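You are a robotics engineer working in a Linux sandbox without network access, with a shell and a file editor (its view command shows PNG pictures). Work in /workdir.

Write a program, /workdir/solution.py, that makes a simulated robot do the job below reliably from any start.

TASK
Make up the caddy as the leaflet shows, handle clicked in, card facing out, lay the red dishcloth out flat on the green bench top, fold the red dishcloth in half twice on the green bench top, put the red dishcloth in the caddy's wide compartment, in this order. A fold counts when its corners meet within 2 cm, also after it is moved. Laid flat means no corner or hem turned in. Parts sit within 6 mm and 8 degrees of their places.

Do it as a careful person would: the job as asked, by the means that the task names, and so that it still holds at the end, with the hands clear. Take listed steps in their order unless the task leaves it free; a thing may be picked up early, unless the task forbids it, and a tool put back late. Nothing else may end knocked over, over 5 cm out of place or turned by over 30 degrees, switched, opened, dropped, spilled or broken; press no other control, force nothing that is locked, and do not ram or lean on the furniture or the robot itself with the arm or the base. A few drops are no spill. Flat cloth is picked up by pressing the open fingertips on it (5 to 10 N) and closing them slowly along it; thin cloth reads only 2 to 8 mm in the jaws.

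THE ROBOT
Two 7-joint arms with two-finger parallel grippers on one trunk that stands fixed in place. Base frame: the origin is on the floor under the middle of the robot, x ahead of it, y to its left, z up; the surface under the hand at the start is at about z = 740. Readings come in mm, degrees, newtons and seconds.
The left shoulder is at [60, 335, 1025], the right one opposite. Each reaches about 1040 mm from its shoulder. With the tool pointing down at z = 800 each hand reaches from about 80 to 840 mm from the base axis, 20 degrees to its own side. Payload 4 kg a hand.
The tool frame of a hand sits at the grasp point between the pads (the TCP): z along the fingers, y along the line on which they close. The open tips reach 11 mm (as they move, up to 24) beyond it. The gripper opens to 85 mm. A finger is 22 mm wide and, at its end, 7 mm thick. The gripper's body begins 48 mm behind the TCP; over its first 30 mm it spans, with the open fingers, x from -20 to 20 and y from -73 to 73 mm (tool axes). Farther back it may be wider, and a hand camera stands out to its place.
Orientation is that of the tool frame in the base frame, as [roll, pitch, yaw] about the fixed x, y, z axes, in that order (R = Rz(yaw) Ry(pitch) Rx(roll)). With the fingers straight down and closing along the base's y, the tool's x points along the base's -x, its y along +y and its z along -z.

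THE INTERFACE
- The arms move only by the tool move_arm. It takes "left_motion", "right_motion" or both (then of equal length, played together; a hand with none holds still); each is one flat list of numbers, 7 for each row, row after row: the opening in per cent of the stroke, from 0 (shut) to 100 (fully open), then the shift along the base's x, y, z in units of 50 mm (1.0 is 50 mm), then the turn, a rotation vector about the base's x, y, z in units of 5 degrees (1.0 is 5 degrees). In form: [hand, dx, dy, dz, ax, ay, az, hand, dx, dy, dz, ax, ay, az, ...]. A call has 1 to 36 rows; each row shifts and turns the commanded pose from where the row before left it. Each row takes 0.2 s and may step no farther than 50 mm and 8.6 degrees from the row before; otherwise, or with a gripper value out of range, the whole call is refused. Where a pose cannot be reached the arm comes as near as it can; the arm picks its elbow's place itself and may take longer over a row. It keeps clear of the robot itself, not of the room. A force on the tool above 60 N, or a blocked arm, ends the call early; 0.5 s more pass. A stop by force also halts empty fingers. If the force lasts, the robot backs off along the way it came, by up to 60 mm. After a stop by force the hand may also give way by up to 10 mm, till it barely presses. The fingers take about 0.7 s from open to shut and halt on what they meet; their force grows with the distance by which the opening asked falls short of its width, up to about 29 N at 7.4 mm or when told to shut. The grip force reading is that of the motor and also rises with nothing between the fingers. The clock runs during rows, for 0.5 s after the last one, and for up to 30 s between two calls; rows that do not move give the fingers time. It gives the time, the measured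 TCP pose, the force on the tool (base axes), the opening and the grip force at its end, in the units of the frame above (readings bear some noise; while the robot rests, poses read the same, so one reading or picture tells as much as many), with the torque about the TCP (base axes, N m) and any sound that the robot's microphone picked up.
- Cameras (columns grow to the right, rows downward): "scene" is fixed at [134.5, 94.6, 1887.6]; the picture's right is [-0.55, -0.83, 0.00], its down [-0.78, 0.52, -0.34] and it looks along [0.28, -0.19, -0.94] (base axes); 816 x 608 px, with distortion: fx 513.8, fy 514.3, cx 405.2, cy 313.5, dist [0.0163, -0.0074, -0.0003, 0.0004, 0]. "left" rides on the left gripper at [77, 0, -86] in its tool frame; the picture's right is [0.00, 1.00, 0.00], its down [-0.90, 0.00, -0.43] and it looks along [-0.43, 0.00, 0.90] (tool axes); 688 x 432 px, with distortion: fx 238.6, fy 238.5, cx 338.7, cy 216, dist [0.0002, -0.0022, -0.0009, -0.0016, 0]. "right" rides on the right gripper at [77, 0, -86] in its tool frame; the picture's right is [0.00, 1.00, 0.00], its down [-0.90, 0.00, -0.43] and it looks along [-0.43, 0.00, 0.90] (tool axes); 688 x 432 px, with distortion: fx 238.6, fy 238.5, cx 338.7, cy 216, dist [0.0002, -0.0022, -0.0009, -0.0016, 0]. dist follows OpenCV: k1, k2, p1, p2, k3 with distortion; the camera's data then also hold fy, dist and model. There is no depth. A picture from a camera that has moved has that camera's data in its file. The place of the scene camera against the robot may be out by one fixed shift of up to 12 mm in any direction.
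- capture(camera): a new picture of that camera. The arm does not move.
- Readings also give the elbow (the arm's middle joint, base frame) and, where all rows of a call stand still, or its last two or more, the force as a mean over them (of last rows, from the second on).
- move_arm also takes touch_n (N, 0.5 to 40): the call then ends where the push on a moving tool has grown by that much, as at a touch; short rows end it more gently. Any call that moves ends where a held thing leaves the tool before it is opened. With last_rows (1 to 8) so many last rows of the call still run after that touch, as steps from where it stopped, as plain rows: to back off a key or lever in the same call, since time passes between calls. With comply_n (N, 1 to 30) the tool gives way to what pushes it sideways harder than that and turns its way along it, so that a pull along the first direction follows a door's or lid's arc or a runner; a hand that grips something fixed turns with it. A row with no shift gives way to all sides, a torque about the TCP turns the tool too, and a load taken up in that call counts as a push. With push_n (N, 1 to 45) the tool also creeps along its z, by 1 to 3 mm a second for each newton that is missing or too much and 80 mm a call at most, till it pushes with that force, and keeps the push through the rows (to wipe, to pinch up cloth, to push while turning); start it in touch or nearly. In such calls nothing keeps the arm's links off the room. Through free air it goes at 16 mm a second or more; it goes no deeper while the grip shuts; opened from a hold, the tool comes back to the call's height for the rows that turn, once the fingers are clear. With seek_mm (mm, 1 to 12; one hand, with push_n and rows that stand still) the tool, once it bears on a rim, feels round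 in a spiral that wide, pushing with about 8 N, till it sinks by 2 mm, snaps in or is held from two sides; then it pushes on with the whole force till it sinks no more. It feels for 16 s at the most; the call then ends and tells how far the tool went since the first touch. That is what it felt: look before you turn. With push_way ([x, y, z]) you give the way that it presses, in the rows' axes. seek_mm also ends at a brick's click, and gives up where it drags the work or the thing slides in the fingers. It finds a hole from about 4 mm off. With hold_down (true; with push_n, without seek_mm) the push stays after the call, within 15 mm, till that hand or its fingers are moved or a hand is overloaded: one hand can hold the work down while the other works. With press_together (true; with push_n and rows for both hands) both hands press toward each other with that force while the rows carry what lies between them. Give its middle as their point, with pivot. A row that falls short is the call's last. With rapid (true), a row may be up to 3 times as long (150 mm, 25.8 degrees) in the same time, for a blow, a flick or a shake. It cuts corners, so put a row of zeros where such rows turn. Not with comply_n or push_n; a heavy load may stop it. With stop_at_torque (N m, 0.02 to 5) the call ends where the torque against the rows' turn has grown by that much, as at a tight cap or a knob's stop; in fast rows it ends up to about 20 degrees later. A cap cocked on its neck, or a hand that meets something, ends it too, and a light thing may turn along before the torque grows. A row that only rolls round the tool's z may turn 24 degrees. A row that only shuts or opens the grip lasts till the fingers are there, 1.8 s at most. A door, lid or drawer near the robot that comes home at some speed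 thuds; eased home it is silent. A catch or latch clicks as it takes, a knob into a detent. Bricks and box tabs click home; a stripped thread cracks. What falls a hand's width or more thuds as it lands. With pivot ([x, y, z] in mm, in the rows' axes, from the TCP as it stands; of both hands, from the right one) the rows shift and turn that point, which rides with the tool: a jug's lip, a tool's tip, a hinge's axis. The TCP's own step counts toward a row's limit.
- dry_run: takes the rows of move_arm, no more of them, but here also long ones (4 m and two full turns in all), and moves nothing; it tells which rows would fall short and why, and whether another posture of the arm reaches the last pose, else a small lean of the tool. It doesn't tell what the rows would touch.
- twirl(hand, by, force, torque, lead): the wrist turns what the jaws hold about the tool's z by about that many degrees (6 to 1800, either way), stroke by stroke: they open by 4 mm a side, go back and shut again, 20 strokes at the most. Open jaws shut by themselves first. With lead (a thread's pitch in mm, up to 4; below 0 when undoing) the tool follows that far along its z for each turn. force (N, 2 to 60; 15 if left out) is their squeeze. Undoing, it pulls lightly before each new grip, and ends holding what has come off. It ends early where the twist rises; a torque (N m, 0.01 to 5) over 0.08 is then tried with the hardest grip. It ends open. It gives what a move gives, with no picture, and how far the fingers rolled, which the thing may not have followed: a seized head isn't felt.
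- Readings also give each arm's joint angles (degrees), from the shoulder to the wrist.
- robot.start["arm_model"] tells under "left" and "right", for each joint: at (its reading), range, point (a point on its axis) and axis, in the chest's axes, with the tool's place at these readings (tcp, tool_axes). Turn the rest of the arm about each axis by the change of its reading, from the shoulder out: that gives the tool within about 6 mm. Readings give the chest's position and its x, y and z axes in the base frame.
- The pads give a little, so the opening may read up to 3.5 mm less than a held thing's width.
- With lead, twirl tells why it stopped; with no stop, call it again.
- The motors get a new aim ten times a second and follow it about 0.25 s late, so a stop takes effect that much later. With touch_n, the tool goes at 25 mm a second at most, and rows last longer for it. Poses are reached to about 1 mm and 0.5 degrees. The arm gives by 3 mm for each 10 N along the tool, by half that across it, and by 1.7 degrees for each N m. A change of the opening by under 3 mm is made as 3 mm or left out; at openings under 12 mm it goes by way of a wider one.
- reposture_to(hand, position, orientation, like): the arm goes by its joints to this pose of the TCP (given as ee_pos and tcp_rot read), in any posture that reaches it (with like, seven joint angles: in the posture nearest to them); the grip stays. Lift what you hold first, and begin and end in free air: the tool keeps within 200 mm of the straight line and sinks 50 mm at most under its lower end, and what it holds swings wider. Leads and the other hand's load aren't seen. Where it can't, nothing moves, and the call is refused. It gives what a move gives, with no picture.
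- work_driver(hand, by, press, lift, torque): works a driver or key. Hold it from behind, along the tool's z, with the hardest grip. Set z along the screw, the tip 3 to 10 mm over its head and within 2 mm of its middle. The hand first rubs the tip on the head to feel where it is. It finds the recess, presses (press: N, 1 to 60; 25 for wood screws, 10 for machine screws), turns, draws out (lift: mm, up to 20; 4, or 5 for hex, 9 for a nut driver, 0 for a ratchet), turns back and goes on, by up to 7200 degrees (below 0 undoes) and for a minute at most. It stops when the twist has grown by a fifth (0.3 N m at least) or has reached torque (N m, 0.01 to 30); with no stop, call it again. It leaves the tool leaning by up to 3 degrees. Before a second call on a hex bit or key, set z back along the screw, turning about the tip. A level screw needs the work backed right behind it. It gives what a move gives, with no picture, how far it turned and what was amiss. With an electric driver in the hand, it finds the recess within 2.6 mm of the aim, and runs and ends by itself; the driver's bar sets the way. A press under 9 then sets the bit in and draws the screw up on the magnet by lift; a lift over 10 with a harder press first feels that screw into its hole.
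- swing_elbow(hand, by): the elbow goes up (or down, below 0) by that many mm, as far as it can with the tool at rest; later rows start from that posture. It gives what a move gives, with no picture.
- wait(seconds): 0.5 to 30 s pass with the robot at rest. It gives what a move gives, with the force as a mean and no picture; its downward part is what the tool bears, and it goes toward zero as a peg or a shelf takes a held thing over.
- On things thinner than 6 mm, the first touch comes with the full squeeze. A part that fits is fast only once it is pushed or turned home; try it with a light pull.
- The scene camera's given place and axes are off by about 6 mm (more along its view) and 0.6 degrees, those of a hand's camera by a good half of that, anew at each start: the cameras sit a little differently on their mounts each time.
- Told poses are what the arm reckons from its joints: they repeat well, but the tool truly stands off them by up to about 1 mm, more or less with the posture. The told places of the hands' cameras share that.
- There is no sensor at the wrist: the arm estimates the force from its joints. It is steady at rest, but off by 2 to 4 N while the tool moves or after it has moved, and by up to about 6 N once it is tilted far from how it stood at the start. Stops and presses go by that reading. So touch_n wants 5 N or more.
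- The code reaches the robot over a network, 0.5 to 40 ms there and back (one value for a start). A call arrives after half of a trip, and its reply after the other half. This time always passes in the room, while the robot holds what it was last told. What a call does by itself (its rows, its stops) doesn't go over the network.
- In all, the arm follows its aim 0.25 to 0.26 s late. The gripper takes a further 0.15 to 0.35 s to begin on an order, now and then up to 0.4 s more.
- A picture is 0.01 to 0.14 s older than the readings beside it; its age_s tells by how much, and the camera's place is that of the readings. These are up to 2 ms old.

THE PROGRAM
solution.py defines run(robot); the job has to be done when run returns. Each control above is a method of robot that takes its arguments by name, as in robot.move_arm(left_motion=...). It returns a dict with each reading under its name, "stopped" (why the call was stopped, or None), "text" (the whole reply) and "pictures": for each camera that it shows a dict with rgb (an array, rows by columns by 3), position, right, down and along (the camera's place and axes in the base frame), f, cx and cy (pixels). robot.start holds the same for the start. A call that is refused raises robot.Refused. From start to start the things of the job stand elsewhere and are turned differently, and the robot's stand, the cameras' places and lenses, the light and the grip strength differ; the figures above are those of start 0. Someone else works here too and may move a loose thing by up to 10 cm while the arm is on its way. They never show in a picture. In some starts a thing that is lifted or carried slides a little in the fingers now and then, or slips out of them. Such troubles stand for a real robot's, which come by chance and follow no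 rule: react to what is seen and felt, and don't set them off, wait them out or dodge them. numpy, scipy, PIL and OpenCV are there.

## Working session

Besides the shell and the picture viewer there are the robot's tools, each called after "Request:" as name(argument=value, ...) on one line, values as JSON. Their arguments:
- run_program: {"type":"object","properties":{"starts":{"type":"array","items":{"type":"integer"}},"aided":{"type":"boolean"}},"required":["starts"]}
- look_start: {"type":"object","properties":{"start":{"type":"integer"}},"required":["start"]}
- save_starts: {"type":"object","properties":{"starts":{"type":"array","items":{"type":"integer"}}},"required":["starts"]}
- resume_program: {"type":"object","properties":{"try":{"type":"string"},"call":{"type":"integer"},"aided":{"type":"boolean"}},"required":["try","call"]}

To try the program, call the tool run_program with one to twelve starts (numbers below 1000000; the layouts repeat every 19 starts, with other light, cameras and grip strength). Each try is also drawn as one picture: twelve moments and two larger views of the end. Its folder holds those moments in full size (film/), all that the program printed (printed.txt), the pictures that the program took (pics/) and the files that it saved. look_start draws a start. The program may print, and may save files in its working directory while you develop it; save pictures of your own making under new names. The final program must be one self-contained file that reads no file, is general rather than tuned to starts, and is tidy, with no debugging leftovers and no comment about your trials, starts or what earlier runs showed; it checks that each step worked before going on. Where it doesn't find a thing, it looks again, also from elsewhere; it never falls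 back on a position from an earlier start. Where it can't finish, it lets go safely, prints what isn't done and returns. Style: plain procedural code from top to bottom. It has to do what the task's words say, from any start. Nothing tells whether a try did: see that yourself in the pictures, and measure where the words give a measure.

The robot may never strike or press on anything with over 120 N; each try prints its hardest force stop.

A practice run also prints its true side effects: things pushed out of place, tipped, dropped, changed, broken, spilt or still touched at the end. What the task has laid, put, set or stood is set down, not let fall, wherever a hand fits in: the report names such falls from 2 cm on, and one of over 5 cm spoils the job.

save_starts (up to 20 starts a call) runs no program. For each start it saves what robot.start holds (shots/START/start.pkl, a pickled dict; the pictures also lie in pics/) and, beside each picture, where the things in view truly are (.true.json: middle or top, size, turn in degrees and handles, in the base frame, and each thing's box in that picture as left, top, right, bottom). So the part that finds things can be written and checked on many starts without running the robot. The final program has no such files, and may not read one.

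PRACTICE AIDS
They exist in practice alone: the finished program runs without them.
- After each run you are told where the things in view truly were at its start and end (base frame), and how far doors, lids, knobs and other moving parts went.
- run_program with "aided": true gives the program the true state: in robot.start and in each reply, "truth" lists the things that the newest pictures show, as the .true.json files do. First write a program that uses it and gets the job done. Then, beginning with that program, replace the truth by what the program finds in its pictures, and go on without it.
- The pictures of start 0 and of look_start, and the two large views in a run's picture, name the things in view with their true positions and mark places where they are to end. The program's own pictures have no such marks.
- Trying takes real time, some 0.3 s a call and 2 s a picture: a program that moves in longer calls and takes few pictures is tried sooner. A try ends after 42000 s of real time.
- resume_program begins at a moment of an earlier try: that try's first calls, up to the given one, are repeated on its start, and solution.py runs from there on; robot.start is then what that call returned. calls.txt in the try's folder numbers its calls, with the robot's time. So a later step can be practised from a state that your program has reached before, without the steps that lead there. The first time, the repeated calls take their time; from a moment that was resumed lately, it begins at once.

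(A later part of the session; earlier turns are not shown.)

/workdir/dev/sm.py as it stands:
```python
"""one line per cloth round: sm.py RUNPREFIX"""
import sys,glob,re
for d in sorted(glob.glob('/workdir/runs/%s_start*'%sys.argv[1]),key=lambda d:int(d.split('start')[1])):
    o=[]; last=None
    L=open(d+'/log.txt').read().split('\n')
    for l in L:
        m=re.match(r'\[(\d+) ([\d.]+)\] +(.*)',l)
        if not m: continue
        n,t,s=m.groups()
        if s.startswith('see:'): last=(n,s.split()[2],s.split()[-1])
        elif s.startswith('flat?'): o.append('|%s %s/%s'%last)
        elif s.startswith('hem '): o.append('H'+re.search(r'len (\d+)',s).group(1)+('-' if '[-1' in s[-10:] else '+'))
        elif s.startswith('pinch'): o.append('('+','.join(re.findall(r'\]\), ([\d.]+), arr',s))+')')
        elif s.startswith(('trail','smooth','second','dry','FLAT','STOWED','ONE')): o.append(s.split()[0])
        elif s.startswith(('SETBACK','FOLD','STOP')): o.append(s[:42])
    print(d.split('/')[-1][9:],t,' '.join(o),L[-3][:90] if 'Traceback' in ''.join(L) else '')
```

Request:
run_program(starts=[43,44,45,46,47,48,49,50,51,52,53,54], aided=true)

```text
start 43: the program ran to its end; ended at 994 s after 478 calls; force stops 0; side effects: none; picture: runs/043_start43/film.png
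truly, at the start (base frame, mm): teal caddy middle [413.0, -153.0, 760.0], turned 89.0 degrees; white caddy insert middle [446.0, 411.0, 771.0], turned 11.0 degrees; dish gel bottle middle [334.0, 462.0, 810.0], turned -79.0 degrees; scouring powder tub middle [348.0, 392.0, 796.0], turned -79.0 degrees; pot brush middle [361.0, 321.0, 790.0], turned -79.0 degrees; combo price card middle [272.0, 428.0, 773.0], turned -79.0 degrees; green scouring pad middle [293.0, 318.0, 771.0], turned -79.0 degrees; teal caddy handle middle [509.0, 423.0, 811.0], turned 11.0 degrees; red dishcloth middle [446.0, 72.0, 761.0], its own corners [[406.0, 126.0, 741.0], [374.0, 4.0, 766.0], [418.0, -5.0, 782.0], [532.0, 108.0, 741.0]], 28% lying open; green bench top top [620.0, 65.0, 740.0], turned 90.0 degrees; caddy's wide compartment top [426.0, -103.0, 744.0], turned 89.0 degrees; caddy parts tray middle [397.0, 401.0, 755.0], turned -79.0 degrees; caddy leaflet middle [743.0, 17.0, 873.0], turned -107.0 degrees; yellow t-shirt middle [748.0, 459.0, 772.0], its own corners (two of the hem, then the upper outer ends) [[669.0, 455.0, 741.0], [741.0, 463.0, 741.0], [797.0, 361.0, 741.0], [693.0, 536.0, 741.0]], the middle of its top edge [832.0, 436.0, 745.0], 20% lying open
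truly, at the end (base frame, mm): teal caddy middle [386.0, -395.0, 760.0], turned 0.0 degrees; white caddy insert middle [276.0, -408.0, 769.0], turned 0.0 degrees; dish gel bottle middle [269.0, -473.0, 808.0], turned -4.0 degrees; scouring powder tub middle [268.0, -406.0, 794.0], turned 0.0 degrees; pot brush middle [269.0, -342.0, 788.0], turned -7.0 degrees; combo price card middle [434.0, -517.0, 779.0], turned 0.0 degrees; green scouring pad middle [437.0, -285.0, 777.0], turned 1.0 degrees; teal caddy handle middle [328.0, -407.0, 809.0], turned 0.0 degrees; red dishcloth middle [421.0, -4.0, 742.0], its own corners [[567.0, 144.0, 741.0], [280.0, 142.0, 753.0], [275.0, -153.0, 741.0], [569.0, -149.0, 741.0]], 100% lying open; green bench top top [620.0, 65.0, 740.0], turned 90.0 degrees; caddy's wide compartment top [436.0, -407.0, 744.0], turned 0.0 degrees; caddy parts tray middle [399.0, 402.0, 755.0], turned -79.0 degrees; yellow t-shirt middle [748.0, 459.0, 772.0], its own corners (two of the hem, then the upper outer ends) [[669.0, 455.0, 741.0], [741.0, 463.0, 741.0], [797.0, 361.0, 741.0], [693.0, 536.0, 741.0]], the middle of its top edge [832.0, 436.0, 745.0], 20% lying open; caddy leaflet middle [753.0, 16.0, 873.0], turned -105.0 degrees

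start 44: the program ran to its end; ended at 722 s after 365 calls; force stops 0; side effects: none; picture: runs/043_start44/film.png
truly, at the start (base frame, mm): teal caddy middle [437.0, -378.0, 760.0], turned -128.0 degrees; white caddy insert middle [452.0, 388.0, 771.0], turned -4.0 degrees; dish gel bottle middle [357.0, 467.0, 810.0], turned -94.0 degrees; scouring powder tub middle [352.0, 395.0, 796.0], turned -94.0 degrees; pot brush middle [347.0, 323.0, 790.0], turned -94.0 degrees; combo price card middle [289.0, 450.0, 773.0], turned -94.0 degrees; green scouring pad middle [280.0, 338.0, 771.0], turned -94.0 degrees; teal caddy handle middle [517.0, 383.0, 811.0], turned -4.0 degrees; red dishcloth middle [434.0, 63.0, 759.0], its own corners [[385.0, 143.0, 741.0], [371.0, 28.0, 756.0], [403.0, -5.0, 752.0], [533.0, 85.0, 741.0]], 27% lying open; green bench top top [620.0, 65.0, 740.0], turned 90.0 degrees; caddy's wide compartment top [397.0, -410.0, 744.0], turned -128.0 degrees; caddy leaflet middle [694.0, 124.0, 873.0], turned -89.0 degrees; caddy parts tray middle [402.0, 391.0, 755.0], turned -94.0 degrees
truly, at the end (base frame, mm): teal caddy middle [388.0, -395.0, 760.0], turned 0.0 degrees; white caddy insert middle [278.0, -406.0, 769.0], turned 0.0 degrees; dish gel bottle middle [271.0, -469.0, 808.0], turned 1.0 degrees; scouring powder tub middle [272.0, -406.0, 794.0], turned 0.0 degrees; pot brush middle [274.0, -342.0, 788.0], turned 0.0 degrees; combo price card middle [439.0, -516.0, 779.0], turned 0.0 degrees; green scouring pad middle [438.0, -286.0, 777.0], turned 0.0 degrees; teal caddy handle middle [330.0, -406.0, 809.0], turned 0.0 degrees; red dishcloth middle [387.0, 24.0, 746.0], its own corners [[327.0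, -47.0, 741.0], [312.0, -20.0, 741.0], [328.0, -63.0, 744.0], [310.0, -48.0, 741.0]], 28% lying open; green bench top top [620.0, 65.0, 740.0], turned 90.0 degrees; caddy's wide compartment top [438.0, -406.0, 744.0], turned 0.0 degrees; caddy parts tray middle [403.0, 391.0, 755.0], turned -94.0 degrees; caddy leaflet middle [706.0, 124.0, 873.0], turned -89.0 degrees; yellow t-shirt middle [748.0, 460.0, 772.0], its own corners (two of the hem, then the upper outer ends) [[669.0, 455.0, 741.0], [741.0, 463.0, 741.0], [797.0, 361.0, 741.0], [693.0, 537.0, 741.0]], the middle of its top edge [832.0, 437.0, 745.0], 20% lying open

start 45: the program ran to its end; ended at 858 s after 417 calls; force stops 0; side effects: none; picture: runs/043_start45/film.png
truly, at the start (base frame, mm): teal caddy middle [451.0, -239.0, 760.0], turned -149.0 degrees; white caddy insert middle [462.0, 368.0, 771.0], turned -5.0 degrees; dish gel bottle middle [369.0, 449.0, 810.0], turned -95.0 degrees; scouring powder tub middle [362.0, 378.0, 796.0], turned -95.0 degrees; pot brush middle [356.0, 306.0, 790.0], turned -95.0 degrees; combo price card middle [300.0, 434.0, 773.0], turned -95.0 degrees; green scouring pad middle [289.0, 322.0, 771.0], turned -95.0 degrees; teal caddy handle middle [527.0, 362.0, 811.0], turned -5.0 degrees; red dishcloth middle [494.0, 119.0, 759.0], its own corners [[474.0, 167.0, 741.0], [429.0, 39.0, 742.0], [464.0, 19.0, 769.0], [597.0, 169.0, 741.0]], 31% lying open; green bench top top [620.0, 65.0, 740.0], turned 90.0 degrees; caddy's wide compartment top [402.0, -255.0, 744.0], turned -149.0 degrees; caddy parts tray middle [412.0, 373.0, 755.0], turned -95.0 degrees; caddy leaflet middle [816.0, 27.0, 873.0], turned -95.0 degrees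; yellow t-shirt middle [748.0, 460.0, 772.0], its own corners (two of the hem, then the upper outer ends) [[669.0, 455.0, 741.0], [741.0, 463.0, 741.0], [797.0, 361.0, 741.0], [693.0, 537.0, 741.0]], the middle of its top edge [832.0, 437.0, 745.0], 20% lying open
truly, at the end (base frame, mm): teal caddy middle [386.0, -394.0, 760.0], turned 0.0 degrees; white caddy insert middle [279.0, -405.0, 769.0], turned 0.0 degrees; dish gel bottle middle [273.0, -470.0, 808.0], turned -1.0 degrees; scouring powder tub middle [271.0, -406.0, 794.0], turned 1.0 degrees; pot brush middle [274.0, -341.0, 788.0], turned 0.0 degrees; combo price card middle [436.0, -516.0, 779.0], turned 0.0 degrees; green scouring pad middle [436.0, -287.0, 777.0], turned 0.0 degrees; teal caddy handle middle [328.0, -405.0, 809.0], turned 0.0 degrees; red dishcloth middle [431.0, -18.0, 763.0], its own corners [[442.0, -55.0, 741.0], [438.0, -36.0, 744.0], [448.0, -69.0, 741.0], [486.0, -51.0, 741.0]], 20% lying open; green bench top top [620.0, 65.0, 740.0], turned 90.0 degrees; caddy's wide compartment top [436.0, -406.0, 744.0], turned 0.0 degrees; caddy parts tray middle [412.0, 373.0, 755.0], turned -95.0 degrees; yellow t-shirt middle [748.0, 460.0, 772.0], its own corners (two of the hem, then the upper outer ends) [[669.0, 455.0, 741.0], [741.0, 463.0, 741.0], [797.0, 361.0, 741.0], [693.0, 537.0, 741.0]], the middle of its top edge [832.0, 437.0, 745.0], 20% lying open

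start 46: the program ran to its end; ended at 677 s after 345 calls; force stops 0; side effects: none; picture: runs/043_start46/film.png
truly, at the start (base frame, mm): teal caddy middle [556.0, -203.0, 760.0], turned -19.0 degrees; white caddy insert middle [537.0, 458.0, 771.0], turned 3.0 degrees; dish gel bottle middle [434.0, 524.0, 810.0], turned -87.0 degrees; scouring powder tub middle [437.0, 452.0, 796.0], turned -87.0 degrees; pot brush middle [441.0, 381.0, 790.0], turned -87.0 degrees; combo price card middle [368.0, 499.0, 773.0], turned -87.0 degrees; green scouring pad middle [373.0, 387.0, 771.0], turned -87.0 degrees; teal caddy handle middle [602.0, 461.0, 811.0], turned 3.0 degrees; red dishcloth middle [555.0, 116.0, 757.0], its own corners [[515.0, 171.0, 741.0], [501.0, 42.0, 747.0], [553.0, 1.0, 741.0], [657.0, 165.0, 741.0]], 31% lying open; green bench top top [720.0, 115.0, 740.0], turned 90.0 degrees; caddy's wide compartment top [600.0, -230.0, 744.0], turned -19.0 degrees; caddy parts tray middle [487.0, 455.0, 755.0], turned -87.0 degrees
truly, at the end (base frame, mm): teal caddy middle [486.0, -341.0, 760.0], turned 0.0 degrees; white caddy insert middle [376.0, -349.0, 769.0], turned -1.0 degrees; dish gel bottle middle [369.0, -411.0, 808.0], turned -2.0 degrees; scouring powder tub middle [370.0, -347.0, 794.0], turned -2.0 degrees; pot brush middle [371.0, -286.0, 788.0], turned -1.0 degrees; combo price card middle [534.0, -461.0, 779.0], turned 0.0 degrees; green scouring pad middle [538.0, -234.0, 777.0], turned 0.0 degrees; teal caddy handle middle [428.0, -352.0, 809.0], turned 0.0 degrees; red dishcloth middle [439.0, 1.0, 742.0], its own corners [[386.0, -148.0, 741.0], [385.0, 144.0, 741.0], [370.0, 155.0, 741.0],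 [353.0, -141.0, 741.0]], 54% lying open; green bench top top [720.0, 115.0, 740.0], turned 90.0 degrees; caddy's wide compartment top [536.0, -352.0, 744.0], turned 0.0 degrees; caddy parts tray middle [489.0, 455.0, 755.0], turned -87.0 degrees

start 47: the program ran to its end; ended at 339 s after 196 calls; force stops 0; side effects: none; picture: runs/043_start47/film.png
truly, at the start (base frame, mm): teal caddy middle [441.0, -133.0, 760.0], turned -13.0 degrees; white caddy insert middle [451.0, 359.0, 771.0], turned -5.0 degrees; dish gel bottle middle [359.0, 440.0, 810.0], turned -95.0 degrees; scouring powder tub middle [352.0, 369.0, 796.0], turned -95.0 degrees; pot brush middle [345.0, 297.0, 790.0], turned -95.0 degrees; combo price card middle [290.0, 425.0, 773.0], turned -95.0 degrees; green scouring pad middle [278.0, 313.0, 771.0], turned -95.0 degrees; teal caddy handle middle [516.0, 353.0, 811.0], turned -5.0 degrees; red dishcloth middle [466.0, 57.0, 762.0], its own corners [[437.0, 105.0, 741.0], [397.0, -25.0, 750.0], [448.0, -49.0, 786.0], [559.0, 117.0, 741.0]], 30% lying open; green bench top top [620.0, 65.0, 740.0], turned 90.0 degrees; caddy's wide compartment top [487.0, -156.0, 744.0], turned -13.0 degrees; caddy parts tray middle [401.0, 364.0, 755.0], turned -95.0 degrees; caddy leaflet middle [800.0, 75.0, 873.0], turned -103.0 degrees; yellow t-shirt middle [748.0, 460.0, 772.0], its own corners (two of the hem, then the upper outer ends) [[669.0, 455.0, 741.0], [741.0, 463.0, 741.0], [797.0, 361.0, 741.0], [693.0, 537.0, 741.0]], the middle of its top edge [832.0, 437.0, 745.0], 20% lying open
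truly, at the end (base frame, mm): teal caddy middle [379.0, -207.0, 760.0], turned -90.0 degrees; white caddy insert middle [370.0, -98.0, 769.0], turned -90.0 degrees; dish gel bottle middle [306.0, -92.0, 808.0], turned -90.0 degrees; scouring powder tub middle [371.0, -93.0, 794.0], turned -86.0 degrees; pot brush middle [433.0, -91.0, 788.0], turned -90.0 degrees; combo price card middle [322.0, 71.0, 740.0], turned -96.0 degrees; green scouring pad middle [279.0, 313.0, 771.0], turned -95.0 degrees; teal caddy handle middle [368.0, -149.0, 809.0], turned -90.0 degrees; red dishcloth middle [467.0, 56.0, 758.0], its own corners [[437.0, 105.0, 741.0], [397.0, -24.0, 753.0], [444.0, -51.0, 741.0], [560.0, 117.0, 741.0]], 32% lying open; green bench top top [620.0, 65.0, 740.0], turned 90.0 degrees; caddy's wide compartment top [368.0, -257.0, 744.0], turned -90.0 degrees; caddy parts tray middle [403.0, 364.0, 755.0], turned -95.0 degrees; yellow t-shirt middle [748.0, 460.0, 772.0], its own corners (two of the hem, then the upper outer ends) [[669.0, 455.0, 741.0], [741.0, 463.0, 741.0], [797.0, 361.0, 741.0], [693.0, 537.0, 741.0]], the middle of its top edge [832.0, 437.0, 745.0], 20% lying open; caddy leaflet middle [800.0, 75.0, 873.0], turned -103.0 degrees

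start 48: the program ran to its end; ended at 743 s after 382 calls; force stops 0; side effects: none; picture: runs/043_start48/film.png
truly, at the start (base frame, mm): teal caddy middle [525.0, -181.0, 760.0], turned -88.0 degrees; white caddy insert middle [492.0, 391.0, 771.0], turned -6.0 degrees; dish gel bottle middle [401.0, 473.0, 810.0], turned -96.0 degrees; scouring powder tub middle [393.0, 401.0, 796.0], turned -96.0 degrees; pot brush middle [385.0, 330.0, 790.0], turned -96.0 degrees; combo price card middle [331.0, 458.0, 773.0], turned -96.0 degrees; green scouring pad middle [319.0, 347.0, 771.0], turned -96.0 degrees; teal caddy handle middle [557.0, 384.0, 811.0], turned -6.0 degrees; red dishcloth middle [491.0, 35.0, 760.0], its own corners [[448.0, 84.0, 741.0], [418.0, -28.0, 769.0], [491.0, -79.0, 772.0], [585.0, 82.0, 741.0]], 30% lying open; green bench top top [670.0, 65.0, 740.0], turned 90.0 degrees; caddy's wide compartment top [515.0, -232.0, 744.0], turned -88.0 degrees; caddy parts tray middle [443.0, 396.0, 755.0], turned -96.0 degrees; caddy leaflet middle [845.0, 15.0, 873.0], turned -92.0 degrees
truly, at the end (base frame, mm): teal caddy middle [441.0, -392.0, 760.0], turned 0.0 degrees; white caddy insert middle [330.0, -403.0, 769.0], turned 0.0 degrees; dish gel bottle middle [324.0, -467.0, 808.0], turned 0.0 degrees; scouring powder tub middle [324.0, -402.0, 794.0], turned 0.0 degrees; pot brush middle [323.0, -339.0, 788.0], turned 0.0 degrees; combo price card middle [491.0, -512.0, 779.0], turned 0.0 degrees; green scouring pad middle [492.0, -284.0, 777.0], turned 0.0 degrees; teal caddy handle middle [383.0, -403.0, 809.0], turned 0.0 degrees; red dishcloth middle [398.0, 27.0, 744.0], its own corners [[307.0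, -15.0, 744.0], [339.0, -46.0, 743.0], [326.0, -43.0, 741.0], [328.0, -48.0, 741.0]], 28% lying open; green bench top top [670.0, 65.0, 740.0], turned 90.0 degrees; caddy's wide compartment top [491.0, -403.0, 744.0], turned 0.0 degrees; caddy parts tray middle [444.0, 396.0, 755.0], turned -96.0 degrees; yellow t-shirt middle [798.0, 460.0, 772.0], its own corners (two of the hem, then the upper outer ends) [[719.0, 455.0, 741.0], [791.0, 463.0, 741.0], [847.0, 361.0, 741.0], [743.0, 537.0, 741.0]], the middle of its top edge [882.0, 437.0, 745.0], 20% lying open

start 49: the program ran to its end; ended at 938 s after 450 calls; force stops 0; side effects: none; picture: runs/043_start49/film.png
truly, at the start (base frame, mm): teal caddy middle [415.0, -249.0, 760.0], turned 99.0 degrees; white caddy insert middle [442.0, 445.0, 771.0], turned -4.0 degrees; dish gel bottle middle [348.0, 524.0, 810.0], turned -94.0 degrees; scouring powder tub middle [342.0, 452.0, 796.0], turned -94.0 degrees; pot brush middle [337.0, 380.0, 790.0], turned -94.0 degrees; combo price card middle [279.0, 507.0, 773.0], turned -94.0 degrees; green scouring pad middle [270.0, 395.0, 771.0], turned -94.0 degrees; teal caddy handle middle [507.0, 441.0, 811.0], turned -4.0 degrees; red dishcloth middle [465.0, 91.0, 758.0], its own corners [[431.0, 136.0, 741.0], [393.0, 15.0, 742.0], [457.0, 11.0, 785.0], [554.0, 151.0, 741.0]], 30% lying open; green bench top top [620.0, 115.0, 740.0], turned 90.0 degrees; caddy's wide compartment top [419.0, -198.0, 744.0], turned 99.0 degrees; caddy leaflet middle [706.0, 162.0, 873.0], turned -95.0 degrees; caddy parts tray middle [392.0, 449.0, 755.0], turned -94.0 degrees; yellow t-shirt middle [748.0, 510.0, 772.0], its own corners (two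 of the hem, then the upper outer ends) [[669.0, 505.0, 741.0], [741.0, 513.0, 741.0], [797.0, 411.0, 741.0], [693.0, 587.0, 741.0]], the middle of its top edge [832.0, 487.0, 745.0], 20% lying open
truly, at the end (base frame, mm): teal caddy middle [385.0, -273.0, 760.0], turned -179.0 degrees; white caddy insert middle [491.0, -257.0, 769.0], turned -179.0 degrees; dish gel bottle middle [493.0, -191.0, 808.0], turned -170.0 degrees; scouring powder tub middle [496.0, -255.0, 794.0], turned -176.0 degrees; pot brush middle [500.0, -322.0, 788.0], turned -176.0 degrees; combo price card middle [332.0, -154.0, 779.0], turned -179.0 degrees; green scouring pad middle [337.0, -381.0, 777.0], turned -179.0 degrees; teal caddy handle middle [443.0, -261.0, 809.0], turned -179.0 degrees; red dishcloth middle [323.0, -263.0, 749.0], its own corners [[277.0, -346.0, 753.0], [243.0, -318.0, 749.0], [241.0, -322.0, 751.0], [257.0, -337.0, 751.0]], 26% lying open; green bench top top [620.0, 115.0, 740.0], turned 90.0 degrees; caddy's wide compartment top [335.0, -262.0, 744.0], turned -179.0 degrees; caddy parts tray middle [392.0, 449.0, 755.0], turned -94.0 degrees; caddy leaflet middle [707.0, 162.0, 873.0], turned -95.0 degrees; yellow t-shirt middle [748.0, 510.0, 772.0], its own corners (two of the hem, then the upper outer ends) [[669.0, 505.0, 741.0], [741.0, 513.0, 741.0], [797.0, 411.0, 741.0], [693.0, 587.0, 741.0]], the middle of its top edge [832.0, 487.0, 745.0], 20% lying open

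start 50: the program ran to its end; ended at 974 s after 465 calls; force stops 0; side effects: none; picture: runs/043_start50/film.png
truly, at the start (base frame, mm): teal caddy middle [444.0, -85.0, 760.0], turned 73.0 degrees; white caddy insert middle [439.0, 502.0, 771.0], turned 6.0 degrees; dish gel bottle middle [332.0, 563.0, 810.0], turned -84.0 degrees; scouring powder tub middle [340.0, 492.0, 796.0], turned -84.0 degrees; pot brush middle [347.0, 420.0, 790.0], turned -84.0 degrees; combo price card middle [268.0, 535.0, 773.0], turned -84.0 degrees; green scouring pad middle [278.0, 423.0, 771.0], turned -84.0 degrees; teal caddy handle middle [504.0, 509.0, 811.0], turned 6.0 degrees; red dishcloth middle [528.0, 168.0, 758.0], its own corners [[497.0, 221.0, 741.0], [464.0, 87.0, 745.0], [496.0, 63.0, 766.0], [634.0, 224.0, 741.0]], 32% lying open; green bench top top [620.0, 165.0, 740.0], turned 90.0 degrees; caddy's wide compartment top [470.0, -40.0, 744.0], turned 73.0 degrees; caddy parts tray middle [389.0, 497.0, 755.0], turned -84.0 degrees; caddy leaflet middle [784.0, 92.0, 873.0], turned -94.0 degrees; yellow t-shirt middle [748.0, 559.0, 772.0], its own corners (two of the hem, then the upper outer ends) [[669.0, 555.0, 741.0], [741.0, 563.0, 741.0], [797.0, 461.0, 741.0], [693.0, 636.0, 741.0]], the middle of its top edge [832.0, 536.0, 745.0], 20% lying open
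truly, at the end (base frame, mm): teal caddy middle [383.0, -294.0, 760.0], turned 0.0 degrees; white caddy insert middle [272.0, -302.0, 769.0], turned 0.0 degrees; dish gel bottle middle [263.0, -364.0, 808.0], turned 0.0 degrees; scouring powder tub middle [264.0, -301.0, 794.0], turned -3.0 degrees; pot brush middle [265.0, -240.0, 788.0], turned 4.0 degrees; combo price card middle [430.0, -416.0, 780.0], turned 0.0 degrees; green scouring pad middle [433.0, -187.0, 777.0], turned 0.0 degrees; teal caddy handle middle [325.0, -305.0, 809.0], turned -1.0 degrees; red dishcloth middle [381.0, 18.0, 746.0], its own corners [[291.0, -41.0, 741.0], [317.0, -54.0, 743.0], [319.0, -55.0, 744.0], [308.0, -40.0, 741.0]], 26% lying open; green bench top top [620.0, 165.0, 740.0], turned 90.0 degrees; caddy's wide compartment top [433.0, -306.0, 744.0], turned 0.0 degrees; caddy parts tray middle [390.0, 497.0, 755.0], turned -84.0 degrees; yellow t-shirt middle [748.0, 559.0, 772.0], its own corners (two of the hem, then the upper outer ends) [[669.0, 555.0, 741.0], [741.0, 563.0, 741.0], [797.0, 461.0, 741.0], [693.0, 636.0, 741.0]], the middle of its top edge [832.0, 536.0, 745.0], 20% lying open; caddy leaflet middle [784.0, 92.0, 873.0], turned -94.0 degrees

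start 51: the program ran to its end; ended at 381 s after 216 calls; force stops 0; side effects: none; picture: runs/043_start51/film.png
truly, at the start (base frame, mm): teal caddy middle [419.0, -128.0, 760.0], turned -13.0 degrees; white caddy insert middle [460.0, 405.0, 771.0], turned 3.0 degrees; dish gel bottle middle [357.0, 472.0, 810.0], turned -87.0 degrees; scouring powder tub middle [360.0, 400.0, 796.0], turned -87.0 degrees; pot brush middle [364.0, 329.0, 790.0], turned -87.0 degrees; combo price card middle [291.0, 447.0, 773.0], turned -87.0 degrees; green scouring pad middle [295.0, 335.0, 771.0], turned -87.0 degrees; teal caddy handle middle [525.0, 408.0, 811.0], turned 3.0 degrees; red dishcloth middle [514.0, 39.0, 761.0], its own corners [[477.0, 107.0, 741.0], [423.0, -10.0, 767.0], [517.0, -74.0, 799.0], [606.0, 53.0, 741.0]], 30% lying open; green bench top top [620.0, 65.0, 740.0], turned 90.0 degrees; caddy's wide compartment top [465.0, -151.0, 744.0], turned -13.0 degrees; caddy parts tray middle [410.0, 403.0, 755.0], turned -87.0 degrees; caddy leaflet middle [785.0, 110.0, 873.0], turned -77.0 degrees; yellow t-shirt middle [748.0, 459.0, 772.0], its own corners (two of the hem, then the upper outer ends) [[669.0, 455.0, 741.0], [741.0, 463.0, 741.0], [797.0, 361.0, 741.0], [693.0, 536.0, 741.0]], the middle of its top edge [832.0, 436.0, 745.0], 20% lying open
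truly, at the end (base frame, mm): teal caddy middle [371.0, -253.0, 760.0], turned 0.0 degrees; white caddy insert middle [263.0, -264.0, 769.0], turned 0.0 degrees; dish gel bottle middle [257.0, -328.0, 808.0], turned 3.0 degrees; scouring powder tub middle [257.0, -265.0, 794.0], turned -1.0 degrees; pot brush middle [257.0, -201.0, 788.0], turned -1.0 degrees; combo price card middle [420.0, -374.0, 779.0], turned 0.0 degrees; green scouring pad middle [255.0, 180.0, 750.0], turned 128.0 degrees; teal caddy handle middle [313.0, -264.0, 809.0], turned 0.0 degrees; red dishcloth middle [514.0, 36.0, 757.0], its own corners [[477.0, 107.0, 741.0], [421.0, -28.0, 742.0], [513.0, -83.0, 742.0], [607.0, 53.0, 741.0]], 33% lying open; green bench top top [620.0, 65.0, 740.0], turned 90.0 degrees; caddy's wide compartment top [421.0, -265.0, 744.0], turned 0.0 degrees; caddy parts tray middle [411.0, 403.0, 755.0], turned -87.0 degrees; yellow t-shirt middle [748.0, 459.0, 772.0], its own corners (two of the hem, then the upper outer ends) [[669.0, 455.0, 741.0], [741.0, 463.0, 741.0], [797.0, 361.0, 741.0], [693.0, 536.0, 741.0]], the middle of its top edge [832.0, 436.0, 745.0], 20% lying open; caddy leaflet middle [785.0, 110.0, 873.0], turned -77.0 degrees

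start 52: the program ran to its end; ended at 871 s after 417 calls; force stops 0; side effects: none; picture: runs/043_start52/film.png
truly, at the start (base frame, mm): teal caddy middle [471.0, -188.0, 760.0], turned 79.0 degrees; white caddy insert middle [448.0, 383.0, 771.0], turned 1.0 degrees; dish gel bottle middle [346.0, 453.0, 810.0], turned -89.0 degrees; scouring powder tub middle [348.0, 381.0, 796.0], turned -89.0 degrees; pot brush middle [349.0, 309.0, 790.0], turned -89.0 degrees; combo price card middle [279.0, 429.0, 773.0], turned -89.0 degrees; green scouring pad middle [281.0, 317.0, 771.0], turned -89.0 degrees; teal caddy handle middle [513.0, 385.0, 811.0], turned 1.0 degrees; red dishcloth middle [473.0, 61.0, 757.0], its own corners [[427.0, 140.0, 741.0], [391.0, -12.0, 743.0], [466.0, -30.0, 784.0], [556.0, 111.0, 741.0]], 32% lying open; green bench top top [620.0, 65.0, 740.0], turned 90.0 degrees; caddy's wide compartment top [492.0, -141.0, 744.0], turned 79.0 degrees; caddy leaflet middle [789.0, 90.0, 873.0], turned -75.0 degrees; caddy parts tray middle [398.0, 382.0, 755.0], turned -89.0 degrees
truly, at the end (base frame, mm): teal caddy middle [387.0, -394.0, 760.0], turned 0.0 degrees; white caddy insert middle [277.0, -404.0, 769.0], turned 0.0 degrees; dish gel bottle middle [270.0, -468.0, 808.0], turned -1.0 degrees; scouring powder tub middle [271.0, -404.0, 794.0], turned -2.0 degrees; pot brush middle [271.0, -339.0, 788.0], turned 0.0 degrees; combo price card middle [435.0, -515.0, 779.0], turned 0.0 degrees; green scouring pad middle [438.0, -285.0, 777.0], turned 0.0 degrees; teal caddy handle middle [329.0, -406.0, 809.0], turned 0.0 degrees; red dishcloth middle [426.0, -3.0, 742.0], its own corners [[280.0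, 145.0, 743.0], [573.0, 144.0, 741.0], [574.0, -149.0, 741.0], [282.0, -144.0, 748.0]], 99% lying open; green bench top top [620.0, 65.0, 740.0], turned 90.0 degrees; caddy's wide compartment top [437.0, -406.0, 744.0], turned 0.0 degrees; caddy parts tray middle [398.0, 382.0, 755.0], turned -89.0 degrees; yellow t-shirt middle [748.0, 460.0, 772.0], its own corners (two of the hem, then the upper outer ends) [[669.0, 455.0, 741.0], [741.0, 463.0, 741.0], [797.0, 361.0, 741.0], [693.0, 537.0, 741.0]], the middle of its top edge [832.0, 437.0, 745.0], 20% lying open; caddy leaflet middle [789.0, 90.0, 873.0], turned -75.0 degrees

start 53: the program ran to its end; ended at 876 s after 428 calls; force stops 0; side effects: caddy is still touched; picture: runs/043_start53/film.png
truly, at the start (base frame, mm): teal caddy middle [420.0, -199.0, 760.0], turned 102.0 degrees; white caddy insert middle [455.0, 371.0, 771.0], turned -3.0 degrees; dish gel bottle middle [359.0, 448.0, 810.0], turned -93.0 degrees; scouring powder tub middle [355.0, 376.0, 796.0], turned -93.0 degrees; pot brush middle [351.0, 305.0, 790.0], turned -93.0 degrees; combo price card middle [291.0, 430.0, 773.0], turned -93.0 degrees; green scouring pad middle [283.0, 318.0, 771.0], turned -93.0 degrees; teal caddy handle middle [520.0, 367.0, 811.0], turned -3.0 degrees; red dishcloth middle [491.0, 92.0, 762.0], its own corners [[458.0, 169.0, 741.0], [433.0, 48.0, 755.0], [454.0, 23.0, 748.0], [578.0, 89.0, 741.0]], 23% lying open; green bench top top [620.0, 65.0, 740.0], turned 90.0 degrees; caddy's wide compartment top [421.0, -147.0, 744.0], turned 102.0 degrees; caddy leaflet middle [765.0, 73.0, 873.0], turned -94.0 degrees; caddy parts tray middle [405.0, 373.0, 755.0], turned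 -93.0 degrees; yellow t-shirt middle [748.0, 460.0, 772.0], its own corners (two of the hem, then the upper outer ends) [[669.0, 455.0, 741.0], [741.0, 463.0, 741.0], [797.0, 361.0, 741.0], [693.0, 537.0, 741.0]], the middle of its top edge [832.0, 437.0, 745.0], 20% lying open
truly, at the end (base frame, mm): teal caddy middle [510.0, -382.0, 887.0], turned 90.0 degrees; white caddy insert middle [609.0, -583.0, 788.0], turned 24.0 degrees; dish gel bottle middle [600.0, -514.0, 777.0], turned 35.0 degrees; scouring powder tub middle [717.0, -500.0, 764.0], turned 91.0 degrees; pot brush middle [679.0, -592.0, 761.0], turned 34.0 degrees; combo price card middle [534.0, -328.0, 767.0], turned 90.0 degrees; green scouring pad middle [532.0, -334.0, 992.0], turned 91.0 degrees; teal caddy handle middle [559.0, -440.0, 875.0], turned 90.0 degrees; red dishcloth middle [475.0, 11.0, 758.0], its own corners [[432.0, -48.0, 741.0], [449.0, -2.0, 743.0], [532.0, -26.0, 742.0], [413.0, 14.0, 741.0]], 19% lying open; green bench top top [620.0, 65.0, 740.0], turned 90.0 degrees; caddy's wide compartment top [494.0, -331.0, 876.0], turned 90.0 degrees; caddy parts tray middle [405.0, 373.0, 755.0], turned -93.0 degrees; yellow t-shirt middle [748.0, 460.0, 772.0], its own corners (two of the hem, then the upper outer ends) [[669.0, 455.0, 741.0], [741.0, 463.0, 741.0], [797.0, 361.0, 741.0], [693.0, 537.0, 741.0]], the middle of its top edge [832.0, 437.0, 745.0], 20% lying open; caddy leaflet middle [765.0, 73.0, 873.0], turned -94.0 degrees

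start 54: the program ran to its end; ended at 829 s after 405 calls; force stops 0; side effects: none; picture: runs/043_start54/film.png
truly, at the start (base frame, mm): teal caddy middle [463.0, -302.0, 760.0], turned 116.0 degrees; white caddy insert middle [448.0, 264.0, 771.0], turned -6.0 degrees; dish gel bottle middle [356.0, 346.0, 810.0], turned -96.0 degrees; scouring powder tub middle [348.0, 274.0, 796.0], turned -96.0 degrees; pot brush middle [341.0, 203.0, 790.0], turned -96.0 degrees; combo price card middle [287.0, 331.0, 773.0], turned -96.0 degrees; green scouring pad middle [274.0, 220.0, 771.0], turned -96.0 degrees; teal caddy handle middle [512.0, 257.0, 811.0], turned -6.0 degrees; red dishcloth middle [478.0, -44.0, 761.0], its own corners [[448.0, 7.0, 742.0], [398.0, -116.0, 769.0], [455.0, -143.0, 782.0], [570.0, 7.0, 741.0]], 30% lying open; green bench top top [620.0, -35.0, 740.0], turned 90.0 degrees; caddy's wide compartment top [451.0, -252.0, 744.0], turned 116.0 degrees; caddy leaflet middle [815.0, -28.0, 873.0], turned -95.0 degrees; caddy parts tray middle [398.0, 269.0, 755.0], turned -96.0 degrees
truly, at the end (base frame, mm): teal caddy middle [385.0, -446.0, 760.0], turned 0.0 degrees; white caddy insert middle [274.0, -459.0, 769.0], turned 0.0 degrees; dish gel bottle middle [266.0, -525.0, 808.0], turned 7.0 degrees; scouring powder tub middle [266.0, -460.0, 794.0], turned 2.0 degrees; pot brush middle [266.0, -397.0, 788.0], turned 3.0 degrees; combo price card middle [437.0, -566.0, 779.0], turned 0.0 degrees; green scouring pad middle [434.0, -337.0, 777.0], turned -1.0 degrees; teal caddy handle middle [327.0, -458.0, 809.0], turned 0.0 degrees; red dishcloth middle [382.0, 19.0, 746.0], its own corners [[326.0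, -63.0, 742.0], [317.0, -53.0, 745.0], [308.0, -41.0, 741.0], [312.0, -35.0, 744.0]], 26% lying open; green bench top top [620.0, -35.0, 740.0], turned 90.0 degrees; caddy's wide compartment top [435.0, -457.0, 744.0], turned 0.0 degrees; caddy parts tray middle [399.0, 269.0, 755.0], turned -96.0 degrees; yellow t-shirt middle [748.0, 360.0, 772.0], its own corners (two of the hem, then the upper outer ends) [[669.0, 355.0, 741.0], [741.0, 363.0, 741.0], [797.0, 261.0, 741.0], [693.0, 437.0, 741.0]], the middle of its top edge [832.0, 337.0, 745.0], 20% lying open
```

```bash
cd /workdir; python dev/sm.py 043; python dev/f2.py 043 fold_first; echo; python dev/f2.py 043
```

```text
43 994.1 |199 0.32/0.3 trail () second () |224 0.70/0.66 H260- () |241 1.05/1.0 H260+ () |258 1.05/1.0 FLAT () FOLDED [155.7 302.5] 1.06 jut 8.8 () FOLDED [158. 159.] 1.13 jut 15.2 SETBACK the dishcloth's corners do not mee |297 0.28/0.27 trail () second () |322 0.55/0.53 H194- () |339 0.65/0.62 H260+ () |356 1.02/0.98 H260+ () |373 1.04/1.0 H260+ () |390 1.02/0.97 H260+ () |409 0.98/0.94 H260+ () |428 1.01/0.97 () |443 0.74/0.7 H260- () |460 0.99/0.95 H260+ () 
44 722.0 |195 0.30/0.27 H221+ () |215 0.57/0.54 H260- () |232 1.03/0.98 FLAT () FOLDED [157.5 310.9] 1.08 jut 18.2 SETBACK the dishcloth's corners do not mee |255 0.54/0.51 H260+ () |274 0.53/0.5 H260+ () |291 0.55/0.53 H260+ () |308 0.62/0.58 H260- () |325 1.05/0.99 FLAT () FOLDED [150.9 311. ] 1.04 jut 17.3 () FOLDED [162.3 174.7] 1.17 jut 18.4 SETBACK the dishcloth's corners do not mee 
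45 858.4 |195 0.34/0.31 H250+ () |215 0.88/0.83 H260+ () |234 1.04/0.99 FLAT () FOLDED [152.  303.3] 1.06 jut 3.1 () FOLDED [169.9 159.8] 1.21 jut 15.5 SETBACK the dishcloth's corners do not mee |273 0.30/0.29 trail () second () |298 0.54/0.5 H254+ () |315 0.66/0.63 H175+ () |332 0.72/0.67 H260+ () |349 1.05/0.99 H260+ () |366 1.04/0.99 H260+ () |385 1.04/0.99 FLAT () FOLDED [146.6 306.4] 0.97 jut 7.8 () SETBACK the left arm did not get where it  STOP stopped in row 7 (right hand): the ar 
46 676.8 |195 0.34/0.31 H220+ () |213 0.98/0.95 H260+ () |230 0.97/0.93 H260+ () |247 1.05/1.0 FLAT () FOLDED [168. 303.] 1.16 jut 7.4 SETBACK the dishcloth's corners do not mee |270 0.58/0.56 H260- () |287 0.58/0.57 H260+ () |304 0.55/0.53 H260- () |321 1.03/0.98 FLAT () FOLDED [166.3 306.1] 1.13 jut 8.8 SETBACK the dishcloth's corners do not mee 
47 338.5 STOP stopped in row 12 (left hand): the he 
48 743.0 |223 0.39/0.36 H243+ () |243 0.94/0.9 H260+ () |260 1.02/1.0 FLAT () FOLDED [151.6 301.3] 1.03 jut 3.2 () FOLDED [154.1 159. ] 1.06 jut 13.0 SETBACK the dishcloth's corners do not mee |299 0.26/0.26 trail () second () |324 0.53/0.51 H260- () |342 1.03/0.98 FLAT () FOLDED [161.5 312.2] 1.06 jut 14.2 () FOLDED [164.3 163.4] 1.15 jut 6.6 SETBACK the dishcloth's corners do not mee 
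49 937.8 STOP stopped in row 3 (left hand): the hel |207 0.34/0.3 H260+ () |225 0.41/0.39 H260+ () |245 0.45/0.42 H241- () |263 1.01/0.96 H260+ () |280 1.04/0.97 FLAT () FOLDED [154.9 304.2] 1.06 jut 13.3 () FOLDED [154. 167.] 1.14 jut 5.6 SETBACK the dishcloth's corners do not mee |319 0.29/0.28 trail () second () |344 0.51/0.49 H221- () |361 0.90/0.85 H260+ () |378 1.04/0.97 FLAT () FOLDED [156.7 304. ] 1.05 jut 15.2 () FOLDED [155.2 154.2] 1.09 jut 6.1 FOLDED [153.9 155.4] 1.09 jut 5.9 () FOLDED [156.7 168.8] 1.12 jut 30.2 SETBACK the dishcloth's corners do not mee 
50 973.7 |196 0.35/0.32 H257+ () |214 0.96/0.91 H260+ () |231 0.97/0.93 H260+ () |248 1.02/0.96 FLAT () FOLDED [153.1 303.3] 1.07 jut 6.1 () FOLDED [164. 170.] 1.14 jut 24.4 SETBACK the dishcloth's corners do not mee |287 0.28/0.28 trail () second () |312 0.28/0.26 trail () SETBACK the dishcloth does not trail |332 0.21/0.2 trail () second () |357 0.55/0.53 H209- () |374 0.83/0.79 H260+ () |391 0.97/0.92 H260+ () |408 0.97/0.93 H260+ () |425 1.05/0.98 FLAT () FOLDED [154.6 305. ] 1.07 jut 10.1 () FOLDED [167.5 162.3] 1.12 jut 24.7 SETBACK the dishcloth's corners do not mee 
51 380.9 STOP stopped in row 3 (left hand): the hel STOP stopped in row 6 (left hand): the hel 
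52 870.6 |196 0.35/0.32 trail () () () SETBACK the dishcloth does not trail |226 0.19/0.17 trail () SETBACK the dishcloth does not trail |246 0.22/0.21 trail () second () |271 0.26/0.24 trail () SETBACK the dishcloth does not trail |291 0.23/0.22 trail () SETBACK the dishcloth does not trail |313 0.24/0.22 trail () second () () |345 0.54/0.51 H247+ () |363 0.53/0.5 H218+ () |382 0.99/0.93 H260+ () |399 1.04/0.98 H260+ () 
53 876.3 |196 0.25/0.23 trail () second () |223 0.32/0.3 trail () second () |248 0.54/0.52 H189- () |267 0.65/0.62 H252+ () |284 0.98/0.93 H260+ () STOP stopped in row 3 (left hand): the hel |305 1.03/0.98 H260+ () |322 1.05/1.0 FLAT () FOLDED [153.  302.9] 1.07 jut 6.1 () FOLDED [155. 157.] 1.11 jut 6.9 FOLDED [155. 157.] 1.11 jut 8.3 () FOLDED [160.2 159.4] 1.15 jut 25.7 SETBACK the dishcloth's corners do not mee () () SETBACK the right arm did not get where it 
54 829.4 |196 0.35/0.32 H260+ () |214 0.47/0.44 H171- () |232 0.55/0.52 H260+ () |249 1.04/1.0 FLAT () FOLDED [155.2 305.7] 1.06 jut 6.9 () FOLDED [159.7 162.8] 1.12 jut 13.5 SETBACK the dishcloth's corners do not mee |288 0.28/0.27 trail () second () |313 0.54/0.5 H168- () |331 0.56/0.53 H260+ () |348 1.05/0.98 H260+ () |365 1.05/1.0 FLAT () FOLDED [155.4 303.7] 1.07 jut 5.6 () FOLDED [155. 168.] 1.08 jut 21.6 SETBACK the dishcloth's corners do not mee 
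43 261 r w 2.3/3.1 2.3/3.1 2.3/3.1 2.3/3.1 dist [276.  16.  20. 274.] moved [-1. -1. -2. -1.] hang [153. 151. 154. 154.] laid x [ 2.  1. -2. -0.] y [ 149. -145. -150.  147.] z0 [ 3. 11.  1.  1.]
44 235 r w 2.4/2.4 2.4/2.4 2.4/2.4 2.4/2.4 dist [  8.  31. 260. 282.] moved [-1.  1. -7. -3.] hang [140. 152. 156. 157.] laid x [14. -4. -6. -4.] y [-154. -142.  155.  141.] z0 [1. 3. 1. 1.]
44 328 r w 2.4/2.4 2.4/2.4 2.4/2.4 2.4/2.4 dist [ 23.  15. 277. 270.] moved [ 3. -2. -3. -4.] hang [155. 138. 157. 136.] laid x [-12.  10.  -8.  10.] y [-142. -155.  142.  154.] z0 [1. 1. 3. 1.]
45 237 r w 2.9/2.4 2.9/2.4 2.9/2.4 2.9/2.4 dist [ 19.  14. 278. 278.] moved [ 0.  1. -5.  0.] hang [154. 153. 143. 139.] laid x [-6. -6.  3.  8.] y [-150. -146.  150.  146.] z0 [2. 2. 1. 1.]
45 388 l w 3.1/2.4 3.1/2.4 3.1/2.4 3.1/2.4 dist [ 16.  14. 278. 274.] moved [-4. -3.  1.  2.] hang [140. 134. 154. 152.] laid x [  8.   9. -10.  -8.] y [ 149.  142. -153. -139.] z0 [5. 1. 3. 1.]
46 250 l w 2.7/2.7 2.7/2.7 2.7/2.7 2.7/2.7 dist [278.  16.  14. 276.] moved [-2. -1. -2.  0.] hang [141. 143. 170. 169.] laid x [ 14.  14. -16. -12.] y [-151.  146.  149. -143.] z0 [1. 1. 1. 1.]
46 324 l w 2.7/2.3 2.7/2.3 2.7/2.3 2.3/2.7 dist [277.   5.  14. 278.] moved [  0.  -1. -12.  10.] hang [139. 128. 153. 172.] laid x [ 12.  12.  -4. -20.] y [-151.  141.  153. -143.] z0 [10. 11.  1.  1.]
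48 263 r w 2.5/2.5 2.5/2.5 2.5/2.5 2.5/2.5 dist [ 25.  20. 274. 272.] moved [-1. -4. -1.  0.] hang [155. 152. 153. 152.] laid x [ 2.  1. -3. -1.] y [-151. -146.  151.  146.] z0 [1. 2. 1. 1.]
48 345 r w 2.5/2.5 2.5/2.5 2.5/2.5 2.5/2.5 dist [ 24. 263. 272.  21.] moved [-4.  4. -4.  3.] hang [138. 149. 153. 173.] laid x [ 13.  -1.   3. -16.] y [-158.  140.  156. -138.] z0 [11. 20.  1.  1.]
49 283 l w 2.8/2.8 2.8/2.8 2.8/2.8 2.8/2.8 dist [ 16. 268. 277.  16.] moved [-3. -3. -2. -2.] hang [154. 153. 157. 153.] laid x [ 1.  1. -2.  0.] y [ 147. -140. -152.  144.] z0 [6. 1. 1. 1.]
49 381 r w 2.4/2.8 2.4/2.8 2.4/2.8 2.4/2.8 dist [278.   6.  18. 276.] moved [-5. -3. -1. -2.] hang [156. 155. 157. 153.] laid x [ 2. -0. -2. -0.] y [ 150. -140. -152.  142.] z0 [5. 1. 1. 1.]
50 251 l w 2.8/2.4 2.8/2.4 2.8/2.4 2.8/2.4 dist [274.  14.  16. 277.] moved [-6. -3. -5.  1.] hang [152. 157. 157. 157.] laid x [ 4. -3. -1.  1.] y [-151.  146.  149. -145.] z0 [1. 3. 1. 1.]
50 428 l w 2.8/2.4 2.8/2.4 2.8/2.4 2.8/2.4 dist [278.  14.  16. 276.] moved [-10.   3.   1.  -4.] hang [146. 158. 155. 151.] laid x [ 3. -4. -2.  2.] y [-152.  145.  150. -143.] z0 [2. 3. 1. 1.]
53 325 l w 2.3/2.3 2.3/2.3 2.3/2.3 2.3/2.3 dist [ 16. 275. 275.  17.] moved [-3.  1. -1. -4.] hang [158. 158. 158. 158.] laid x [ 2. -0. -2. -0.] y [ 147. -143. -150.  146.] z0 [2. 1. 1. 1.]
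54 252 r w 2.5/2.5 2.5/2.5 2.5/2.5 2.5/2.5 dist [271. 274.  18.   6.] moved [-4. -3. -1.  0.] hang [156. 158. 141. 140.] laid x [-9. -7.  6.  9.] y [ 147.  141. -153. -135.] z0 [2. 1. 1. 1.]
54 368 r w 2.5/2.5 2.5/2.5 2.5/2.5 2.5/2.5 dist [ 18.  18. 273. 272.] moved [ 0. -3. -1. -4.] hang [140. 138. 153. 153.] laid x [ 8.  6. -9. -6.] y [-148. -145.  151.  143.] z0 [1. 5. 1. 1.]

43 277 r w 6.5/11.2 6.0/11.2 3.6/10.9 3.6/11.2 dist [146. 148. 154. 144.] moved [36. 36. 36. 35.] hang [128. 139. 151. 140.] laid x [ 8. -0. -8.  0.] y [-8.  2.  5.  1.] z0 [ 4. 13.  2.  1.]
44 344 r w 3.2/4.8 3.2/4.8 3.2/4.8 3.2/4.8 dist [149. 162. 135. 147.] moved [51. 46. 30. 28.] hang [126. 140. 123. 142.] laid x [  8.  -6.   8. -10.] y [ -3.  24. -19.  -3.] z0 [1. 2. 4. 1.]
45 253 r w 4.3/4.8 4.3/4.3 4.3/4.3 4.3/4.3 dist [149. 144. 152. 149.] moved [48. 38. 31. 34.] hang [113. 141. 148. 135.] laid x [ 23.  -8. -18.   4.] y [-6. 19. -7. -7.] z0 [3. 1. 1. 3.]
45 404 r w 3.1/4.3 3.1/4.1 3.1/4.1 3.1/4.3 dist [159. 152. 143. 130.] moved [40. 37. 35. 42.] hang [138. 150. 145. 117.] laid x [ -4. -11.  -4.  20.] y [-16. -10.   2.  23.] z0 [8. 3. 1. 3.]
48 279 r w 3.6/4.0 3.6/4.0 3.6/4.0 3.6/4.0 dist [150. 145. 152. 146.] moved [49. 48. 38. 39.] hang [125. 126. 137. 129.] laid x [  6.   5. -10.  -1.] y [-6. -3.  4.  4.] z0 [3. 1. 1. 3.]
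48 361 r w 7.6/5.0 6.1/4.7 2.9/4.7 2.9/4.7 dist [165. 132. 149. 146.] moved [31. 33. 33. 32.] hang [161. 123. 142. 139.] laid x [-18.  14.  -0.   4.] y [ 23.  -8.  -5. -10.] z0 [1. 1. 1. 1.]
49 299 r w 3.6/6.8 3.2/4.8 3.2/4.8 3.2/4.8 dist [144. 142. 154. 142.] moved [24. 43. 41. 23.] hang [141. 128. 145. 146.] laid x [-0.  8. -2. -4.] y [-10.   7.   8.  -6.] z0 [9. 3. 1. 1.]
49 397 r w 4.4/3.6 4.0/3.6 3.6/3.6 3.6/3.6 dist [145. 143. 156. 139.] moved [27. 45. 40. 24.] hang [140. 122. 146. 144.] laid x [-1. 12. -5. -5.] y [-1. -2.  3.  1.] z0 [8. 3. 1. 1.]
50 267 r w 7.2/5.2 6.8/5.2 6.4/5.2 6.0/5.2 dist [154. 143. 146. 148.] moved [28. 39. 41. 30.] hang [160. 131. 127. 140.] laid x [-20.  10.  12.  -2.] y [ 16. -10. -12.   6.] z0 [1. 3. 3. 2.]
50 444 r w 6.0/7.2 4.0/5.6 4.0/5.6 4.0/5.6 dist [157. 140. 145. 148.] moved [30. 37. 37. 31.] hang [161. 131. 128. 141.] laid x [-18.   8.  10.  -0.] y [ 6. -6. -8.  8.] z0 [1. 2. 1. 3.]
53 341 r w 4.4/7.1 4.4/4.8 4.4/4.4 4.0/4.4 dist [149. 142. 149. 147.] moved [27. 37. 37. 26.] hang [140. 131. 145. 143.] laid x [-2.  6. -2. -2.] y [ 3. -2. -2.  2.] z0 [3. 3. 1. 1.]
54 268 r w 3.6/4.7 3.6/4.7 3.6/4.7 3.2/4.7 dist [149. 144. 150. 132.] moved [37. 43. 45. 44.] hang [146. 130. 130. 122.] laid x [-14.   1.   3.  10.] y [ 6.  2. -8.  2.] z0 [1. 6. 9. 9.]
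54 384 r w 4.3/4.7 4.3/4.7 4.3/4.3 4.3/4.3 dist [149. 146. 150. 142.] moved [43. 39. 31. 31.] hang [128. 139. 147. 137.] laid x [10.  1. -8. -4.] y [-14.  -6.   8.  12.] z0 [3. 1. 1. 3.]
```

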